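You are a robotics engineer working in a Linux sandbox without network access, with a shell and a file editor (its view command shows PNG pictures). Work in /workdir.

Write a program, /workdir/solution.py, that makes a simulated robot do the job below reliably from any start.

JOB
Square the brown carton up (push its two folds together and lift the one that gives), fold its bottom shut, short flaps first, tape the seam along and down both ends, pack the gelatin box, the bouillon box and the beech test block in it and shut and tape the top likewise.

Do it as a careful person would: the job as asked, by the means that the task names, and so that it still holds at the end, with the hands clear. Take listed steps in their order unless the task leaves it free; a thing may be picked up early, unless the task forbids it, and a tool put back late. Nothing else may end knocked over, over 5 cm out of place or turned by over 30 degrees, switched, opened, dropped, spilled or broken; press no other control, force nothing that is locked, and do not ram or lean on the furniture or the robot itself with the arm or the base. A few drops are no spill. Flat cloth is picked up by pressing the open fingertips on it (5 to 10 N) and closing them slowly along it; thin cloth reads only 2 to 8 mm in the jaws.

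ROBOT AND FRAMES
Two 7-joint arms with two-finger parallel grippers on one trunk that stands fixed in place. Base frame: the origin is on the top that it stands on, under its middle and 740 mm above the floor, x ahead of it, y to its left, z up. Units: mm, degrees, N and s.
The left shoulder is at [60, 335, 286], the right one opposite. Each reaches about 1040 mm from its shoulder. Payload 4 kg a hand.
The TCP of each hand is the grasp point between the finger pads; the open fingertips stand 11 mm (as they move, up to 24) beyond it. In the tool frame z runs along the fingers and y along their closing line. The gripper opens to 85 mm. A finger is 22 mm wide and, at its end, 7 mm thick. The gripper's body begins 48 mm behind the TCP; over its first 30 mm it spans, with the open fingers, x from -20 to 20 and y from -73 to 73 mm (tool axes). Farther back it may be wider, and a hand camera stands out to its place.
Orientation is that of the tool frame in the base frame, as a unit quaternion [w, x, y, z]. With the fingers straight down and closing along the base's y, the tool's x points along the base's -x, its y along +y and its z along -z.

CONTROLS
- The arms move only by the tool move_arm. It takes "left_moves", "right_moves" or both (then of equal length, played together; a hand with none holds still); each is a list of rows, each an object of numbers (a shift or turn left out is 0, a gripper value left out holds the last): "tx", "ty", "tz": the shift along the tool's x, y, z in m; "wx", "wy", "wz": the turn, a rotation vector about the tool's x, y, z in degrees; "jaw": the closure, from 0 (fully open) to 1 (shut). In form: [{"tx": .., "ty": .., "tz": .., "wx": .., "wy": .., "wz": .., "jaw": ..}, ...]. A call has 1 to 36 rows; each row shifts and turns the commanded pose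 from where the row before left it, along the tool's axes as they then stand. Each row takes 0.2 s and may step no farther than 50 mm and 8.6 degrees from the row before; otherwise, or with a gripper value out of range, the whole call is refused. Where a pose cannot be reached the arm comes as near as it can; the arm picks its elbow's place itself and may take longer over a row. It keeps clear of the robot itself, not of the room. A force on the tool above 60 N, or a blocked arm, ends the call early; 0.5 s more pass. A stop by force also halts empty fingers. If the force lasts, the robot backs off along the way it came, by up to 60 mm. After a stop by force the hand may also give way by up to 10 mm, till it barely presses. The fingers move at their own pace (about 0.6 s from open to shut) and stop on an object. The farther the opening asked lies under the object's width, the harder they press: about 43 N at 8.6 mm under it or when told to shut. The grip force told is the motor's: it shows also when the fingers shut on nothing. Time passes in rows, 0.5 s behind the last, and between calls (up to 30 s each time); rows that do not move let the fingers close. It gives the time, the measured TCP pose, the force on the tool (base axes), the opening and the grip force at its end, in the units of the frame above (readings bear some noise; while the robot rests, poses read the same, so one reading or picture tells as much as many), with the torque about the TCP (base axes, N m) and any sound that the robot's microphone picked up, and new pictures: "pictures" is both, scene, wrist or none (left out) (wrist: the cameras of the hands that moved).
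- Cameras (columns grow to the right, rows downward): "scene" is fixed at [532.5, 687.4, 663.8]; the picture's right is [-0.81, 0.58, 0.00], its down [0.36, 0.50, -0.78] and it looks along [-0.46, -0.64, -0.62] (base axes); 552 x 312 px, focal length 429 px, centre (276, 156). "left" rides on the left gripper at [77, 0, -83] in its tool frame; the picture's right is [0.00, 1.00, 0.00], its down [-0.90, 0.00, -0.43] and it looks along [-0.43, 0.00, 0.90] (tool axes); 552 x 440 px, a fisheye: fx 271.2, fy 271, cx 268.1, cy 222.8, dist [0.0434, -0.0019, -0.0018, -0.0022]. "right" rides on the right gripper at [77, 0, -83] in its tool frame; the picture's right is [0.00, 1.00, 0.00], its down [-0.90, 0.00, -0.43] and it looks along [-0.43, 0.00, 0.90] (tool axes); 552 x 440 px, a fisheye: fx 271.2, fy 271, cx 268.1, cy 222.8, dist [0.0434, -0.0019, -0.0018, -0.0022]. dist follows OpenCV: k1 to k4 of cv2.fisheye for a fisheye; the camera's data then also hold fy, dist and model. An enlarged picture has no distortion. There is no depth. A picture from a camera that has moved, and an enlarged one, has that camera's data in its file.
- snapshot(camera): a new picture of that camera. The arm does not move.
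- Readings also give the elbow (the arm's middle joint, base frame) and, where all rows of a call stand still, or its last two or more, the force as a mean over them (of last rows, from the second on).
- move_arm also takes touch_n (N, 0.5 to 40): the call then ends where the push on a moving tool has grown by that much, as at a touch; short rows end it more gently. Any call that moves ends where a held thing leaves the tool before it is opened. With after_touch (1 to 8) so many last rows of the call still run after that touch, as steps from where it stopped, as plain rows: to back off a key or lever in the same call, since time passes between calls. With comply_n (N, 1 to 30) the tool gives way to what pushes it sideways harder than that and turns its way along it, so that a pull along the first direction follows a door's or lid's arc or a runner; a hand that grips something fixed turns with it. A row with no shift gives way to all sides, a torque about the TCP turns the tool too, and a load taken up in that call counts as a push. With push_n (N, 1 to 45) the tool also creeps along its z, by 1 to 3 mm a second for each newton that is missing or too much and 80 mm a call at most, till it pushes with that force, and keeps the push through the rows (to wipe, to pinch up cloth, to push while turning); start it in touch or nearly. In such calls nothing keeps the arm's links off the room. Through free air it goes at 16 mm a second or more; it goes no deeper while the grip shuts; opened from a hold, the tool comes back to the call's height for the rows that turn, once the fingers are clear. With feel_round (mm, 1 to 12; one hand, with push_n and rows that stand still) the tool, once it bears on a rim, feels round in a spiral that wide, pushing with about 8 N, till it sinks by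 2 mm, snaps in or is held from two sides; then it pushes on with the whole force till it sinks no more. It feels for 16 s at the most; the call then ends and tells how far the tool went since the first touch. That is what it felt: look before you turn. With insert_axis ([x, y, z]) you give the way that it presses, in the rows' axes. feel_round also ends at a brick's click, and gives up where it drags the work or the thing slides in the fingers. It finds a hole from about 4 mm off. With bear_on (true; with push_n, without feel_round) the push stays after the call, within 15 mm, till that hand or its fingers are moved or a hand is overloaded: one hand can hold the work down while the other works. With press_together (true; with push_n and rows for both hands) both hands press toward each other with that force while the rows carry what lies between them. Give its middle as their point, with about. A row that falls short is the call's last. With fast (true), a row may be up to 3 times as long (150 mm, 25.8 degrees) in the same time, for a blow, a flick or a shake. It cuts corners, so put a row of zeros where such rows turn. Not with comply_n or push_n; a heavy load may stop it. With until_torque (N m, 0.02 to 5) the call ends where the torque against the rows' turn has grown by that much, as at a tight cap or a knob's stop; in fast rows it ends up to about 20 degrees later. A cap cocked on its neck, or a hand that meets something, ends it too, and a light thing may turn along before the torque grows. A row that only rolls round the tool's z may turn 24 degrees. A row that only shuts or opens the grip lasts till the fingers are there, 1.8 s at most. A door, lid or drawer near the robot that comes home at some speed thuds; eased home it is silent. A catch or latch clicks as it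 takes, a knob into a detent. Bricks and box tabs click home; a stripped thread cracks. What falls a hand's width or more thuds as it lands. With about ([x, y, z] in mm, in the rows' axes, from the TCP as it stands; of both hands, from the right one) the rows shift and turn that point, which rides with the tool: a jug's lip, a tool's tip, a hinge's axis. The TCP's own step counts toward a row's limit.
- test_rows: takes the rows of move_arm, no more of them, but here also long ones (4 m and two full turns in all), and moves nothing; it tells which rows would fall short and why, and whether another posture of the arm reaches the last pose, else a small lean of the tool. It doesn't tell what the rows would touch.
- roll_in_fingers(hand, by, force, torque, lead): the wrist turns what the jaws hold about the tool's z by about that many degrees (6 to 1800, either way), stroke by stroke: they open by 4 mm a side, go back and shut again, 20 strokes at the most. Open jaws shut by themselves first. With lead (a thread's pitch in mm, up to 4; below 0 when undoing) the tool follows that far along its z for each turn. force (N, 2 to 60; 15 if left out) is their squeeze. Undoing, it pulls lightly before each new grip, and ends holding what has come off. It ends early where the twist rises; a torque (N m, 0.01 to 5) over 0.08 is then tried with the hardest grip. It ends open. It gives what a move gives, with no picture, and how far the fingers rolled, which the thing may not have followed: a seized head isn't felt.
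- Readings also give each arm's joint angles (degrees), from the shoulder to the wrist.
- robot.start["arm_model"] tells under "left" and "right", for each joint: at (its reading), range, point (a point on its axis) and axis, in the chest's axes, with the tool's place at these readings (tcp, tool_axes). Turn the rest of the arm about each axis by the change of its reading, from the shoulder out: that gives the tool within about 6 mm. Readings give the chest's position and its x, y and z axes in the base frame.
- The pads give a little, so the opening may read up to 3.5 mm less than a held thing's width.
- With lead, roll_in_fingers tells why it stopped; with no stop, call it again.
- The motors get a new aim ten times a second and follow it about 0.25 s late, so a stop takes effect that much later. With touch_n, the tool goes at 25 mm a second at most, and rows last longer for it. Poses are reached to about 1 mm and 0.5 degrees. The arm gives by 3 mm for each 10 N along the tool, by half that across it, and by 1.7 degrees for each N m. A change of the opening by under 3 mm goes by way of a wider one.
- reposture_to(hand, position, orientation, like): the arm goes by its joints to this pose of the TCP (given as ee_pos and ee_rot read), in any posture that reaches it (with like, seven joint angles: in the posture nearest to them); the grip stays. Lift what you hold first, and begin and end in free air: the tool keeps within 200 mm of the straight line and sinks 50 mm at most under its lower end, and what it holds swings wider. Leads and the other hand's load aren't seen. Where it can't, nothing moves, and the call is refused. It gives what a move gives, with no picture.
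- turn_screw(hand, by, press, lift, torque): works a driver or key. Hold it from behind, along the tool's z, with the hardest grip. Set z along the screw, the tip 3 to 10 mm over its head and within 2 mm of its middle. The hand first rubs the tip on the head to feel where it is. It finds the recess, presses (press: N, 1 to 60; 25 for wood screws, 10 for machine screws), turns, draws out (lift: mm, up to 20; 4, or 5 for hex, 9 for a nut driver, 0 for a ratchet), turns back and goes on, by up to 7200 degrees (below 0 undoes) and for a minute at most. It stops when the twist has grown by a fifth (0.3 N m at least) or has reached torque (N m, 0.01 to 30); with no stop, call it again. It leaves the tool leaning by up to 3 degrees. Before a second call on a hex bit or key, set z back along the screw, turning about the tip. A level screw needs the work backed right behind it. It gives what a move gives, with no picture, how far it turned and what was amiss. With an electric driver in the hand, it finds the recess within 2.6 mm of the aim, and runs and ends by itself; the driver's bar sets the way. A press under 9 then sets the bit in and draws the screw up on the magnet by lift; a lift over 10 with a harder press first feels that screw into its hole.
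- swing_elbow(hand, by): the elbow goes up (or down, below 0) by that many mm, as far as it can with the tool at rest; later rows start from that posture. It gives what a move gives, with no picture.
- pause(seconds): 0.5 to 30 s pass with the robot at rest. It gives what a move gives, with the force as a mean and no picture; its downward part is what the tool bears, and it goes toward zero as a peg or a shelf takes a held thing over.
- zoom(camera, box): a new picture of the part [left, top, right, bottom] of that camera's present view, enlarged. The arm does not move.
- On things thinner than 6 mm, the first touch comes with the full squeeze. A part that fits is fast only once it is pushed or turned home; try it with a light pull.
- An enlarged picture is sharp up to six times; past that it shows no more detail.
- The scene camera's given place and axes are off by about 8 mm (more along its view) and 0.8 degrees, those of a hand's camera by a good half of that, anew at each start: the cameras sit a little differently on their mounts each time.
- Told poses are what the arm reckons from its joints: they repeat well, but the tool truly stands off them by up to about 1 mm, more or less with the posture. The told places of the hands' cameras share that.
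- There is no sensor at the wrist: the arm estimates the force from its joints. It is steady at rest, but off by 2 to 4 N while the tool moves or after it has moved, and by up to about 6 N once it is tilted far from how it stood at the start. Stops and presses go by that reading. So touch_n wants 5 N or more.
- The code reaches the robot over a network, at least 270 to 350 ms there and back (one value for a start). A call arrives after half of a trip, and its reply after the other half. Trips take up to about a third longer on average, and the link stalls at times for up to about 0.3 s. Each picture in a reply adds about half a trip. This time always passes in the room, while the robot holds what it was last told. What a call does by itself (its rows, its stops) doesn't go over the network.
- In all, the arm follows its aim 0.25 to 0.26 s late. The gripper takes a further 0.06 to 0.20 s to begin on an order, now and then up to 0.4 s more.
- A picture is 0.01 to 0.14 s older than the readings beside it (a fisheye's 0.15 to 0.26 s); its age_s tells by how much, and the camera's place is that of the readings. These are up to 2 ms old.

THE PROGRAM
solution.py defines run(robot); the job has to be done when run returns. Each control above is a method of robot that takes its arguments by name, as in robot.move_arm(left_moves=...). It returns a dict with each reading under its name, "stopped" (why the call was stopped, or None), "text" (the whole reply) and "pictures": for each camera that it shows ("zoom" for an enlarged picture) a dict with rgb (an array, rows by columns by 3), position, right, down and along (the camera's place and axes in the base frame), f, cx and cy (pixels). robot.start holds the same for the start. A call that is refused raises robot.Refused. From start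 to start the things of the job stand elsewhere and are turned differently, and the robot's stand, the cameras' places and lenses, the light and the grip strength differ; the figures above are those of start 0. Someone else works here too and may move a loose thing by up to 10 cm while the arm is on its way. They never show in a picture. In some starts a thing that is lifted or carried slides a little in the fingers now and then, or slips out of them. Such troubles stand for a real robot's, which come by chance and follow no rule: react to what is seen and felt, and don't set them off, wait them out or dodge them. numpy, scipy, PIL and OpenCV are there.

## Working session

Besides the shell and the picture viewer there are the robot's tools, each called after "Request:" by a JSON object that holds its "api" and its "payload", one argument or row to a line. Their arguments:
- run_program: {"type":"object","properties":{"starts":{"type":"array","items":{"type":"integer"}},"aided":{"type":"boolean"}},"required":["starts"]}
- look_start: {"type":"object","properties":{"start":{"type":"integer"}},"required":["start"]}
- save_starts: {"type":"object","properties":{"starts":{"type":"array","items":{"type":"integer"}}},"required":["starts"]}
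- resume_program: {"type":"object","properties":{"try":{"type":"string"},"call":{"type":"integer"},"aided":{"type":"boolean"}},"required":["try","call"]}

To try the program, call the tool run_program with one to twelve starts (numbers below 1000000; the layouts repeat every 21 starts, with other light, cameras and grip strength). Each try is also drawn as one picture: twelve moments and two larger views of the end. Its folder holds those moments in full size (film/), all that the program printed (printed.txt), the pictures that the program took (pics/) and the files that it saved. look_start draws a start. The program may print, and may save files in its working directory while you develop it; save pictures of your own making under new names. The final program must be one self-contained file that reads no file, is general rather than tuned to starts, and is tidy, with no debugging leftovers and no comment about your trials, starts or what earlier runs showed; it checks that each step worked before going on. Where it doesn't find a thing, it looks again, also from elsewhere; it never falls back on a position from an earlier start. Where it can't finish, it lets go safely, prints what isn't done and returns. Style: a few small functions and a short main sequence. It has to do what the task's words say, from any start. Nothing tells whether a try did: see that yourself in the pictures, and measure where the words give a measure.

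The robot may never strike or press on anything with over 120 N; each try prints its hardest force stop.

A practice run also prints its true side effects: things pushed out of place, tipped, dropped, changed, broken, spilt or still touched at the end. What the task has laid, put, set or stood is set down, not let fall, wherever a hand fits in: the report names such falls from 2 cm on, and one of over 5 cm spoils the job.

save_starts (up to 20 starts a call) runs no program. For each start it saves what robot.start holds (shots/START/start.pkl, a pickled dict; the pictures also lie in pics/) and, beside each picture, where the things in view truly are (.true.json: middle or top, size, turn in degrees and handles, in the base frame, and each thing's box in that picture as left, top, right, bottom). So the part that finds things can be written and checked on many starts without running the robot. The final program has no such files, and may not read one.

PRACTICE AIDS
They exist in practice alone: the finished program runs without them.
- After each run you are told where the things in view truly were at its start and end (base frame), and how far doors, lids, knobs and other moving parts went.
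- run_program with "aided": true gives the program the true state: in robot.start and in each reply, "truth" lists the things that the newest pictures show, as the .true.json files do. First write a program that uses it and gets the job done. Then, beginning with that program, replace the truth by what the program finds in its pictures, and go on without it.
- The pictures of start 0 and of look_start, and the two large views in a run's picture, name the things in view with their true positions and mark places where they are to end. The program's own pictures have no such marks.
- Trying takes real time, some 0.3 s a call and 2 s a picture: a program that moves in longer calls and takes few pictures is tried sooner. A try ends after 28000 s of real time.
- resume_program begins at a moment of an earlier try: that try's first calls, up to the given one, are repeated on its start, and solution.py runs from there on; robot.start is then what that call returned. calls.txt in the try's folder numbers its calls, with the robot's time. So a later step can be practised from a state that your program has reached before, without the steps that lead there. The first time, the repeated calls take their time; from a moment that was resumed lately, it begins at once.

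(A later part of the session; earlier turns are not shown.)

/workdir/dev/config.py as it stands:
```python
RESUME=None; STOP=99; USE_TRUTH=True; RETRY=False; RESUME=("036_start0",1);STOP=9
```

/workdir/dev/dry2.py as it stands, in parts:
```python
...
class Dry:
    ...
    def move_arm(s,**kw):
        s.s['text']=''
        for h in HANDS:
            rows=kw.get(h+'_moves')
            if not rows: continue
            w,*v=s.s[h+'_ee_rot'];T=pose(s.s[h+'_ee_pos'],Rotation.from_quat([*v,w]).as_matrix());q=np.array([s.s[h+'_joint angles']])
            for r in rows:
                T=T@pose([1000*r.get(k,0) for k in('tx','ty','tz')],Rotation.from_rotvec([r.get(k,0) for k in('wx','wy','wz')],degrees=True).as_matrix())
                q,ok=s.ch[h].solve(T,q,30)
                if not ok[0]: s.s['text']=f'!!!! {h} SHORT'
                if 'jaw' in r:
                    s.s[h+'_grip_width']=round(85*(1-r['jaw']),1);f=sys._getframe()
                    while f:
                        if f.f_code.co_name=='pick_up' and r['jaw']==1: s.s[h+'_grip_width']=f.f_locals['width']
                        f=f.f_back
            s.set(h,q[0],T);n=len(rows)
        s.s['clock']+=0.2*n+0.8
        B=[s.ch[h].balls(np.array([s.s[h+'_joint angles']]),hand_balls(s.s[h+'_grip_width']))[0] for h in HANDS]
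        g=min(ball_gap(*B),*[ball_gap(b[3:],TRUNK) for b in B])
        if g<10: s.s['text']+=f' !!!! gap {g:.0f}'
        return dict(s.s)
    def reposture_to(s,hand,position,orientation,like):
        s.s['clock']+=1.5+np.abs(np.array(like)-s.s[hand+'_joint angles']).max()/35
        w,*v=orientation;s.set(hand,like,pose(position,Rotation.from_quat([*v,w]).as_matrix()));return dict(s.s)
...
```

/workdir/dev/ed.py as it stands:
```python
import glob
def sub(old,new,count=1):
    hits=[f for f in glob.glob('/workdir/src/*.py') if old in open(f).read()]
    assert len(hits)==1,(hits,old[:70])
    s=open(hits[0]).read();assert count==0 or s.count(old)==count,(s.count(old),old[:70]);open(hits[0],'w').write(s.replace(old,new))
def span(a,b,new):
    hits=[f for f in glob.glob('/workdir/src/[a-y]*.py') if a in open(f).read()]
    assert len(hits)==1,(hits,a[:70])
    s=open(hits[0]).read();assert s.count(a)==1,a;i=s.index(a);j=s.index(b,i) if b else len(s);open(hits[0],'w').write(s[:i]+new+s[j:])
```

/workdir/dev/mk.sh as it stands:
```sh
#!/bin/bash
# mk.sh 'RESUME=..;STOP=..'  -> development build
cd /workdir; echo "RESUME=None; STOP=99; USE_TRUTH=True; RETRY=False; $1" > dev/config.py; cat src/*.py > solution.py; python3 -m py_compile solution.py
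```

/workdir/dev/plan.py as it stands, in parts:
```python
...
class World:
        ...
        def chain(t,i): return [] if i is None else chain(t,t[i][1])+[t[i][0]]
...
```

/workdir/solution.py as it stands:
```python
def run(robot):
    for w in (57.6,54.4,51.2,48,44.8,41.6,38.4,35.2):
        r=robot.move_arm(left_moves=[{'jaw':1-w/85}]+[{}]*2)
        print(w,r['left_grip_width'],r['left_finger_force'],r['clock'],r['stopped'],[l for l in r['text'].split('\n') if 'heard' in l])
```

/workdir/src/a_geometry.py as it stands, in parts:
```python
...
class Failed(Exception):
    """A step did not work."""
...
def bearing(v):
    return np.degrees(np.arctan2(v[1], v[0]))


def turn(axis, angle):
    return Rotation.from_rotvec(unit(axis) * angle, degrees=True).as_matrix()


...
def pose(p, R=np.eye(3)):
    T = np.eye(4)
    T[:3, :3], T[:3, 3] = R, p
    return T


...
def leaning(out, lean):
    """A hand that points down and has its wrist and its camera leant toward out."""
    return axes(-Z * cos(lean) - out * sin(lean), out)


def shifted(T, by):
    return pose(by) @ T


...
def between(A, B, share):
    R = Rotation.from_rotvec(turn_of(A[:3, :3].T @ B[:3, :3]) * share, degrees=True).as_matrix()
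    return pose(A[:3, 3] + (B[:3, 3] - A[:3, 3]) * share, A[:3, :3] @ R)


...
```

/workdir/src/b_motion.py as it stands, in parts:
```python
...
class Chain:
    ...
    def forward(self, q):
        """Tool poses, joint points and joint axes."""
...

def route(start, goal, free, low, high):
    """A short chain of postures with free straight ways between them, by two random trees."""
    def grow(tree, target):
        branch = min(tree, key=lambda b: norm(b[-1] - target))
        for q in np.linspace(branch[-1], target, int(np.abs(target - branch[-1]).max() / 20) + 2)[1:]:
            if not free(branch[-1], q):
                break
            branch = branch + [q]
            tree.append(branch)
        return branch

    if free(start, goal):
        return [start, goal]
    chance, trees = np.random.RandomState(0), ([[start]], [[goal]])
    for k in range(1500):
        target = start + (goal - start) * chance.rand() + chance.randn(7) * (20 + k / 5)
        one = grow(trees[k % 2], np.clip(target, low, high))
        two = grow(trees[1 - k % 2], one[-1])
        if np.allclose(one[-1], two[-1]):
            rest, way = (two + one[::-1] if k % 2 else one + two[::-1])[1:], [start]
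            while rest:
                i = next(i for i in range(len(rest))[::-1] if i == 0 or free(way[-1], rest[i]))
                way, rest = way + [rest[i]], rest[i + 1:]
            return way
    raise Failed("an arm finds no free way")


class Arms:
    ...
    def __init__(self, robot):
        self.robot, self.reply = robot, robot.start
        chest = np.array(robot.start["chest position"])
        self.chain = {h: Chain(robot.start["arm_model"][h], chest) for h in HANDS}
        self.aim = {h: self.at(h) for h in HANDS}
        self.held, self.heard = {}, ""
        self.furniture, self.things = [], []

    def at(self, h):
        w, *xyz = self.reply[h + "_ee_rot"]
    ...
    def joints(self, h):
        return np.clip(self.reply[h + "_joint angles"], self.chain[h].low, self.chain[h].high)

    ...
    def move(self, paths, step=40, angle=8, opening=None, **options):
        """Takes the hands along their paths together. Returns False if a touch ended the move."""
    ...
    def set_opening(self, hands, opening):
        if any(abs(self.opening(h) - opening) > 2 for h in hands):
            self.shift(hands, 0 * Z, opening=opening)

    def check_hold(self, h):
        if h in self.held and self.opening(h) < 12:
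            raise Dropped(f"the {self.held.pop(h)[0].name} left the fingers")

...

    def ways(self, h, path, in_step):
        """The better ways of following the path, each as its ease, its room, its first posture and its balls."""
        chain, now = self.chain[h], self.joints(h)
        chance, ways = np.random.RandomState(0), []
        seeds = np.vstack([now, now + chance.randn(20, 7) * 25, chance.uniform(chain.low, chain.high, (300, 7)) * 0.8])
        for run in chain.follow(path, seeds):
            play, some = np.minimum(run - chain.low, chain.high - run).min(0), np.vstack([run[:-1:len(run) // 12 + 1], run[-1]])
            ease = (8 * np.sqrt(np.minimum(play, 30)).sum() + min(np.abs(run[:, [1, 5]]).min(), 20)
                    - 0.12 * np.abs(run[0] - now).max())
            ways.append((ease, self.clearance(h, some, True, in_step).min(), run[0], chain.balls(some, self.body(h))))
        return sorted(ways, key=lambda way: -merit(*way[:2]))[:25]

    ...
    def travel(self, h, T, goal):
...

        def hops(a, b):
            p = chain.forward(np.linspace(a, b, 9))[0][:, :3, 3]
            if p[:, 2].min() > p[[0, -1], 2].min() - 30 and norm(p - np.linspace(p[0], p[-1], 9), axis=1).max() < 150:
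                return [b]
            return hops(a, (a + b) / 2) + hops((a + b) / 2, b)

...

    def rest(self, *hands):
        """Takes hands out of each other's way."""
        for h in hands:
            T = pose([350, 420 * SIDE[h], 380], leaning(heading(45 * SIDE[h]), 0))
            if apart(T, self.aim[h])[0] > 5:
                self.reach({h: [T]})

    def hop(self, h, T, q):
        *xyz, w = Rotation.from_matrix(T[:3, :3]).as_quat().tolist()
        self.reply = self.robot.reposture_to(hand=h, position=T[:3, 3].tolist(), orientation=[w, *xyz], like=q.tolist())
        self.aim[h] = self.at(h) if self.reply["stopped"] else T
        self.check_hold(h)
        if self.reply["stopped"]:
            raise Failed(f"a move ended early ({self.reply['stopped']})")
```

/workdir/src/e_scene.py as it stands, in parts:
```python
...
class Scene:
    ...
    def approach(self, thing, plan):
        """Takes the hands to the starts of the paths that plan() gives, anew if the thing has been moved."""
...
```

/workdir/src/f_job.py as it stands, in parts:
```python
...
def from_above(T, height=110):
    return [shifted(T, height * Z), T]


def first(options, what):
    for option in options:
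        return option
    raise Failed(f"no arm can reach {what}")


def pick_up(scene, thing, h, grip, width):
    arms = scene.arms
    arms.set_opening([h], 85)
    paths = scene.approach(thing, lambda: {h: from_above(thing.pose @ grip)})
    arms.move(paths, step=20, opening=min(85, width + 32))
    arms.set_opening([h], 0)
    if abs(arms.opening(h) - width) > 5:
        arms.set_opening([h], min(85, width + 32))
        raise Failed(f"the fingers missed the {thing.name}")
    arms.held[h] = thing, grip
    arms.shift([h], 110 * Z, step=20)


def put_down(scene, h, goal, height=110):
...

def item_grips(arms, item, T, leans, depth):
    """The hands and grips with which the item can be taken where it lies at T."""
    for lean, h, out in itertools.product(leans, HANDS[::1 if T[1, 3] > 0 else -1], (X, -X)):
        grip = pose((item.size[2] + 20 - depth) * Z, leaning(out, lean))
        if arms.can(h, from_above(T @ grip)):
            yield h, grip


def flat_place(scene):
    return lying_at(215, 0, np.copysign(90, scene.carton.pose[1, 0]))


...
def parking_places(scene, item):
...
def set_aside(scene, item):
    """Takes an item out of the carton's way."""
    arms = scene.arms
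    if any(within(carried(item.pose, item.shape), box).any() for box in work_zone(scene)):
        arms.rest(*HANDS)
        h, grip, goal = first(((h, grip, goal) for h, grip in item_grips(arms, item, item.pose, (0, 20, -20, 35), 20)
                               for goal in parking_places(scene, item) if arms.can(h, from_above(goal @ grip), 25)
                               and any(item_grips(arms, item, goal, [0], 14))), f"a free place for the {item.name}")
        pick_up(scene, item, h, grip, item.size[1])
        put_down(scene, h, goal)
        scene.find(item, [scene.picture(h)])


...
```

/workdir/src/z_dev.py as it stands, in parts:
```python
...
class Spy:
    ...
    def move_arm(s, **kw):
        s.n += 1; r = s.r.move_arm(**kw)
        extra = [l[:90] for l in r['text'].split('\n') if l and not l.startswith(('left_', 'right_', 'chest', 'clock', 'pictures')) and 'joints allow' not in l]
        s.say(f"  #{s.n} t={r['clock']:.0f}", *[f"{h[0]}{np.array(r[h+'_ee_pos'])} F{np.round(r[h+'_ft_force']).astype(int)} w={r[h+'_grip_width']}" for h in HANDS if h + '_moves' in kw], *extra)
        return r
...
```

```bash
cd /workdir; python3 - <<'E'
import sys;sys.path.insert(0,'dev')
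from ed import *
sub('''    def check_hold(self, h):
        if h in self.held and self.opening(h) < 12:
''','''    def close_gently(self, h, width):
        """Closes on a thing in short steps, so that the fingers neither strike nor crush it."""
        for opening in width + 3.6 - 3.2 * np.arange(4):
            self.move({h: [self.aim[h]] * 4}, opening=opening)

    def grips(self, h):
        return self.opening(h) > 12 and self.reply[h + "_finger_force"] > 2.5

    def check_hold(self, h):
        if h in self.held and not self.grips(h):
''')
sub('''    arms.set_opening([h], 0)
    if abs(arms.opening(h) - width) > 5:
''','''    if thing is scene.gun:
        arms.set_opening([h], 0)
    else:
        arms.close_gently(h, width)
    if not arms.grips(h) or not -6 < arms.opening(h) - width < 4:
''')
sub('''w={r[h+'_grip_width']}" for h''','''w={r[h+'_grip_width']}/{r[h+'_finger_force']:.0f}" for h''')
E
sed -i "s/if f.f_code.co_name=='pick_up' and r\['jaw'\]==1: s.s\[h+'_grip_width'\]=f.f_locals\['width'\]/if f.f_code.co_name=='pick_up' and s.s[h+'_grip_width']<f.f_locals['width']: s.s[h+'_grip_width']=f.f_locals['width'];s.s[h+'_finger_force']=10/" dev/dry2.py
dev/mk.sh 'RESUME=("036_start0",1);STOP=9'
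```

```text
(no output)
```

Request:
{"api": "resume_program", "payload": {
  "try": "036_start0",
  "call": 19,
  "aided": true
}}

```text
start 0: the program ran to its end; ended at 137 s after 31 calls; force stops 0; side effects: loan bouillon is still touched; picture: runs/041_start0/film.png
truly, at the start (base frame, mm): brown carton middle [142.0, 80.0, 2.0], turned 90.0 degrees; gelatin box middle [57.0, -193.0, 15.0], turned -5.0 degrees; brown carton inside top [187.0, 80.0, 79.0], turned 90.0 degrees; bouillon box middle [163.0, -244.0, 16.0], turned 6.0 degrees; beech test block middle [262.0, -197.0, 18.0], turned 138.0 degrees; brown carton front bottom flap middle [231.0, 80.0, 2.0], turned to 0.0 degrees (shut 90.0, open 0.0); brown carton back bottom flap middle [231.0, 230.0, 11.0], turned to 0.0 degrees (shut 90.0, open 0.0); brown carton left bottom flap middle [227.0, 45.0, 8.0], turned to 0.0 degrees (shut 90.0, open 0.0); brown carton right bottom flap middle [227.0, 265.0, 4.0], turned to -0.0 degrees (shut 90.0, open 0.0)
truly, at the end (base frame, mm): brown carton middle [142.0, 80.0, 2.0], turned 90.0 degrees; gelatin box middle [0.0, -192.0, 15.0], turned 0.0 degrees; brown carton inside top [187.0, 80.0, 79.0], turned 90.0 degrees; bouillon box middle [435.0, 270.0, 994.0], turned 75.0 degrees; beech test block middle [262.0, -197.0, 18.0], turned 138.0 degrees
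truly, parts that move: brown carton front bottom flap turns from 90 (shut) to 0 (open) degrees: 0 at the start, 0 to 0 on the way, 0 at the end; brown carton back bottom flap turns from 90 (shut) to 0 (open) degrees: 0 at the start, 0 to 0 on the way, 0 at the end; brown carton left bottom flap turns from 90 (shut) to 0 (open) degrees: 0 at the start, 0 to 0 on the way, 0 at the end; brown carton right bottom flap turns from 90 (shut) to 0 (open) degrees: -0 at the start, -0 to -0 on the way, -0 at the end; brown carton left wall turns from 90 (shut) to 0 (open) degrees: 2 at the start, 2 to 2 on the way, 2 at the end; brown carton back wall turns from 90 (shut) to 0 (open) degrees: 178 at the start, 178 to 178 on the way, 178 at the end; brown carton left top flap turns from 90 (shut) to 0 (open) degrees: 0 at the start, 0 to 0 on the way, 0 at the end; brown carton back top flap turns from 90 (shut) to 0 (open) degrees: 0 at the start, 0 to 0 on the way, 0 at the end
FAILED 2 move the bouillon box out of the way Refused('it found no way there; nothing moved')
reached 2 call 50 clock 137 real 95
```

```bash
cd /workdir; cat runs/041_start0/log.txt | cut -c1-200
```

```text
STEP 1 move the gelatin box out of the way: call 19 clock 64 real 0
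  #20 t=70 hop r[ 350 -420  380] q=[ 76 -18  72  96  18  90 -50] off=4 
  #21 t=74 hop l[374  45 340] q=[ 82  12  39  90   3  73 -62] off=1 
  #22 t=76 hop l[  56 -193  139] q=[ 96  38   9  85  -6  58 -80] off=1 
see gelatin box [23] ok=True q=[0.92, 0.01] 0.1s at [  56.  -193.5] -4.8 [] ERR [-1.  -0.6] 0.2 true form []
  #24 t=79 l[  56.9 -193.1   30.6] F[0 0 1] w=85.3/0
  #25 t=81 l[  56.9 -192.9   30.4] F[1 0 1] w=58.5/0
  #26 t=83 l[  56.9 -192.9   30.4] F[ 1 -1  1] w=54.4/0
  #27 t=84 l[  56.9 -193.    30.6] F[ 0 -1  2] w=52.4/4
  #28 t=86 l[  56.9 -193.    30.9] F[ 1 -1  2] w=51.3/11
  #29 t=88 l[  57.7 -193.4  140.3] F[ 1 -2 -2] w=51.3/10
  #30 t=91 hop l[   0 -192  140] q=[  90   39  -11   84    8   58 -102] off=1 
  #31 t=92 l[  -0.2 -191.7   50.1] F[ 0  0 -1] w=51.3/10
  #32 t=95 l[  -0.1 -192.2   30.9] F[1 0 1] w=51.3/10 stopped in row 9 (left hand): the force on the tool changed by as much as was asked; the c
  #33 t=96 l[  -0.1 -192.4   30.8] F[1 0 1] w=59.5/0
  #34 t=98 l[  -0.1 -191.7  140.9] F[ 0 -1  1] w=59.5/0
see gelatin box [35] ok=True q=[0.92, 0.01] 0.1s at [  -1. -193.] 0.2 [] ERR [-1. -1.] 0.2 true form []
STEP 2 move the bouillon box out of the way: call 35 clock 98 real 47
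  #36 t=102 hop l[ 172 -153  235] q=[ 88  27   5  86  10  65 -93] off=1 
  #37 t=106 hop l[350 420 380] q=[ 75 -18  71  96  17  90 -50] off=3 
  #38 t=111 l[349.5 419.6 379.6] F[2 0 0] w=85.3/0
  #39 t=114 hop l[406  49 376] q=[ 78  14  38  83   6  78 -66] off=2 
  #40 t=117 hop l[ 163 -243  142] q=[ 84  45   9  70  -6  66 -81] off=0 
see bouillon box [41] ok=True q=[0.92, 0.0] 0.1s at [ 162.5 -244.5] -174.3 [] ERR [0.5 0.4] -0.3 true form []
  #42 t=120 l[ 163.2 -243.2   32.6] F[ 0 -1  0] w=78.5/0
  #43 t=122 l[ 163.  -243.1   32.4] F[ 0 -1 -1] w=49.3/0
  #44 t=124 l[ 163.  -243.1   32.5] F[ 0 -2 -1] w=46.2/0
  #45 t=126 l[ 163.1 -244.6   32.8] F[0 0 2] w=44.9/5
  #46 t=128 l[ 163.1 -244.7   32.8] F[0 0 2] w=43.2/14
  #47 t=130 l[ 163.3 -243.8  141.8] F[ 0  0 -1] w=43.2/14
  #48 t=134 hop l[ 411 -194  617] q=[ 75  19  20  45   7  72 -82] off=1 
  #49 t=137 hop l[419 274 994] q=[ 65  -7  35  20  16  78 -81] off=4 
Traceback (most recent call last):
  File "solution.py", line 400, in hop
    self.reply = self.robot.reposture_to(hand=h, position=T[:3, 3].tolist(), orientation=[w, *xyz], like=q.tolist())
                 ~~~~~~~~~~~~~~~~~~~~~~~^^^^^^^^^^^^^^^^^^^^^^^^^^^^^^^^^^^^^^^^^^^^^^^^^^^^^^^^^^^^^^^^^^^^^^^^^^^^
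  File "solution.py", line 1245, in reposture_to
    s.n += 1; r = s.r.reposture_to(**kw); h = kw['hand']; q = np.array(r[h + '_joint angles'])
                  ~~~~~~~~~~~~~~~~^^^^^^
Refused: it found no way there; nothing moved
```

```bash
cd /workdir; python3 dev/dry2.py 041_start0 2 4; cat /tmp/log.txt | grep -v 'w=' | cut -c1-150
```

```text
/workdir/runs/041_start0 reached 4 call 78 clock 194 real 7
STEP 2 move the bouillon box out of the way: call 35 clock 98 real 0
  #36 t=100 hop l[ 172 -153  236] q=[ 88  27   6  86  10  65 -92] off=0 
  #37 t=104 hop l[350 420 380] q=[ 78 -20  71  96  19  91 -53] off=0 
  #39 t=107 hop l[399  47 385] q=[ 81  12  39  83   7  78 -67] off=0 
  #40 t=110 hop l[ 163 -244  142] q=[ 84  45   8  70  -6  65 -82] off=0 
  #47 t=122 hop l[ 413 -194  617] q=[ 75  19  21  45   7  72 -82] off=0 
  #48 t=125 hop l[418 275 996] q=[ 67  -8  34  20  20  78 -82] off=0 
  #49 t=128 hop l[  95 -188  566] q=[ 87  17  -9  44  14  96 -33] off=0 
  #50 t=130 hop l[ -84 -118  168] q=[ 86  49 -35  69  14  88 -12] off=0 
  #51 t=133 hop l[ -96 -312  142] q=[ 88  66 -58  43  51  88  56] off=0 
STEP 3 move the beech test block out of the way: call 55 clock 141 real 4
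  #56 t=143 hop l[ -96 -310  315] q=[ 83  44 -49  55  34  74  53] off=0 
  #57 t=145 hop l[  -9 -303  594] q=[ 80  24 -43  44  36  76  33] off=0 
  #58 t=148 hop l[364  -4 560] q=[ 79   1  14  70  28  84 -10] off=0 
  #59 t=151 hop l[350 420 380] q=[ 79 -21  70  96  20  91 -54] off=0 
  #61 t=155 hop l[431  90 381] q=[66 12 21 85 21 79 -3] off=0 
  #62 t=158 hop l[ 262 -197  145] q=[ 54  46 -28  74  22  66  48] off=0 
  #69 t=171 hop l[ 258 -182  678] q=[ 55  12 -41  46  39  82  72] off=0 
  #70 t=174 hop l[ 73 227 991] q=[ 56 -21 -54  19  57  98  97] off=0 
  #71 t=177 hop l[-167  203  918] q=[102 -17 -52  30  32  92  75] off=0 
  #72 t=180 hop l[-193   -2  335] q=[145  19  17  80   3  87  42] off=0 
  #73 t=185 hop l[-104 -214  225] q=[145  51  71  72 -38  79 -62] off=0 
  #74 t=187 hop l[-120 -192  145] q=[143  59  76  79 -57  83 -70] off=0 
```

```bash
cd /workdir; python3 - <<'E'
import sys;sys.path.insert(0,'dev')
from ed import *
sub('''                    - 0.12 * np.abs(run[0] - now).max())''','''                    - (0.6 if h in self.held else 0.12) * np.abs(run[0] - now).max())''')
sub('''    def ways(self, h, path, in_step):''','''    def swing(self, h, A, B):
        """Poses that lead from A to B round the shoulder."""
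        def turned(T, angle):
            return pose(shoulder, turn(Z, angle)) @ shifted(T, -shoulder)

        shoulder = self.chain[h].points[1]
        angle = (bearing(B[:3, 3] - shoulder) - bearing(A[:3, 3] - shoulder) + 180) % 360 - 180
        return [turned(between(A, turned(B, -angle), k / 3), angle * k / 3) for k in range(4)]

    def ways(self, h, path, in_step):''')
sub("def route(start, goal, free, low, high):","def route(start, goal, free, low, high, chance):")
sub("    chance, trees = np.random.RandomState(0), ([[start]], [[goal]])","    trees = [[start]], [[goal]]")
sub('''        self.furniture, self.things = [], []
''','''        self.furniture, self.things = [], []
        self.chance = np.random.RandomState(0)
''')
span("        def hops(a, b):","    def rest(self",'''        def go(a, b):
            poses = chain.forward(np.linspace(a, b, 9))[0]
            p = poses[:, :3, 3]
            direct = p[:, 2].min() > p[[0, -1], 2].min() - 30 and norm(p - np.linspace(p[0], p[-1], 9), axis=1).max() < 150
            if direct and self.hop(h, T if np.allclose(b, goal) else poses[-1], b):
                return
            if np.abs(a - b).max() < 8:
                raise Failed("an arm finds no way")
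            go(a, (a + b) / 2)
            go((a + b) / 2, b)

        way = route(*ends, free, chain.low + [3, 3, 3, 30, 3, 3, 3], chain.high - 3, self.chance)
        for a, b in zip(way, way[1:]):
            go(a, b)

''')
span("    def hop(self, h, T, q):",None,'''    def hop(self, h, T, q):
        """Goes to a pose and a posture by the joints. Returns False if the robot refuses."""
        *xyz, w = Rotation.from_matrix(T[:3, :3]).as_quat().tolist()
        try:
            self.reply = self.robot.reposture_to(hand=h, position=T[:3, 3].tolist(), orientation=[w, *xyz], like=q.tolist())
        except self.robot.Refused:
            return False
        self.aim[h] = self.at(h) if self.reply["stopped"] else T
        self.check_hold(h)
        if self.reply["stopped"]:
            raise Failed(f"a move ended early ({self.reply['stopped']})")
        return True


''')
sub('''def pick_up(scene, thing, h, grip, width):
    arms = scene.arms
    arms.set_opening([h], 85)
    paths = scene.approach(thing, lambda: {h: from_above(thing.pose @ grip)})
    arms.move(paths, step=20, opening=min(85, width + 32))
''','''def carry(arms, h, A, B, height=110):
    """Down to A, up again, across, and down to B."""
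    return from_above(A) + arms.swing(h, shifted(A, height * Z), shifted(B, height * Z)) + [B]


def pick_up(scene, thing, h, grip, width, way=from_above):
    """Takes a thing in a posture that suits the way that the hand is to go from the grip's pose."""
    arms = scene.arms
    arms.set_opening([h], 85)
    path = scene.approach(thing, lambda: {h: way(thing.pose @ grip)})[h]
    arms.move({h: path[:2]}, step=20, opening=min(85, width + 32))
''')
span("def item_grips(","def flat_place",'''def item_grips(arms, item, T, leans, depth):
    """The hands and grips with which the item can be taken where it lies at T."""
    for lean, h, out in itertools.product(leans, HANDS[::1 if T[1, 3] > 0 else -1], (X, -X)):
        grip = pose((item.size[2] + 20 - depth) * Z, leaning(out, lean))
        if arms.can(h, from_above(T @ grip)):
            yield h, grip


''')
span("        h, grip, goal = first(((h, grip, goal) for h, grip in item_grips","        put_down(scene, h, goal)",'''        grips = list(item_grips(arms, item, item.pose, (0, 20, -20, 35), 20))
        h, grip, goal = first(((h, grip, goal) for room in (30, 8) for goal in parking_places(scene, item) for h, grip in grips
                               if arms.can(h, [goal @ grip], room) and arms.can(h, carry(arms, h, item.pose @ grip, goal @ grip))
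                               and any(item_grips(arms, item, goal, [0], 14))), f"a free place for the {item.name}")
        pick_up(scene, item, h, grip, item.size[1], lambda T: carry(arms, h, T, goal @ grip))
''')
E
time python3 dev/dry2.py 036_start0 1 4; cat /tmp/log.txt | grep -v 'w=' | cut -c1-150; dev/mk.sh 'STOP=1'
```

```text
/workdir/runs/036_start0 reached 4 call 70 clock 177 real 24
STEP 1 move the gelatin box out of the way: call 19 clock 64 real 0
  #20 t=68 hop r[ 350 -420  380] q=[ 79 -21  70  96  20  91 -54] off=0 
  #21 t=71 hop l[383  50 339] q=[ 77  13  31  90   9  73 -67] off=0 
  #22 t=74 hop l[  57 -193  140] q=[ 85  38  -8  84   6  58 -90] off=0 
  #29 t=86 hop l[   0 -192  140] q=[  89   39  -12   84    9   58 -103] off=0 
STEP 2 move the bouillon box out of the way: call 33 clock 94 real 3
  #34 t=96 hop l[337 191 344] q=[ 78  13  36  95  18  92 -78] off=0 
  #35 t=99 hop l[350 420 380] q=[ 79 -21  70  96  20  91 -54] off=0 
  #36 t=102 hop r[ 163 -244  142] q=[ 58  28  51 133 -22  68  17] off=0 
  #43 t=116 hop r[-123 -290  221] q=[118   7  18 141 -36  71 -16] off=0 
  #44 t=118 hop r[ -96 -312  142] q=[141  18  15 140 -29  57 -11] off=0 
STEP 3 move the beech test block out of the way: call 48 clock 126 real 18
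  #49 t=129 hop r[ 173 -221  323] q=[ 94 -44  40 124   7  77 -40] off=0 
  #50 t=131 hop r[ 350 -420  380] q=[ 79 -21  70  96  20  91 -54] off=0 
  #52 t=136 hop l[ 465 -222  413] q=[ 54  18   5  90 -30  20 -26] off=0 
  #53 t=140 hop l[ 506 -267  191] q=[ 29  58 -60  83 -81 -52   2] off=0 
  #54 t=142 hop l[ 262 -197  145] q=[  25   79  -99   84 -107  -82   22] off=0 
  #61 t=156 hop l[ 391 -235  765] q=[  28   35 -105   58  -72  -73   45] off=0 
  #62 t=158 hop l[  -3  272 1214] q=[  32   -9 -110   32  -36  -64   68] off=0 
  #63 t=161 hop l[-230   46 1138] q=[  22   -7 -111   56  -33  -36   56] off=0 
  #64 t=163 hop l[-261 -224  832] q=[  -9  -13 -125   78  -47  -21   51] off=0 
  #65 t=165 hop l[-248 -390  453] q=[ -38  -34 -142   83  -47   -6   70] off=0 
  #66 t=169 hop l[-120 -192  145] q=[ -44  -53 -137   67  -14   75   79] off=0 
real	0m24.269s
user	0m24.353s
sys	0m0.064s
```

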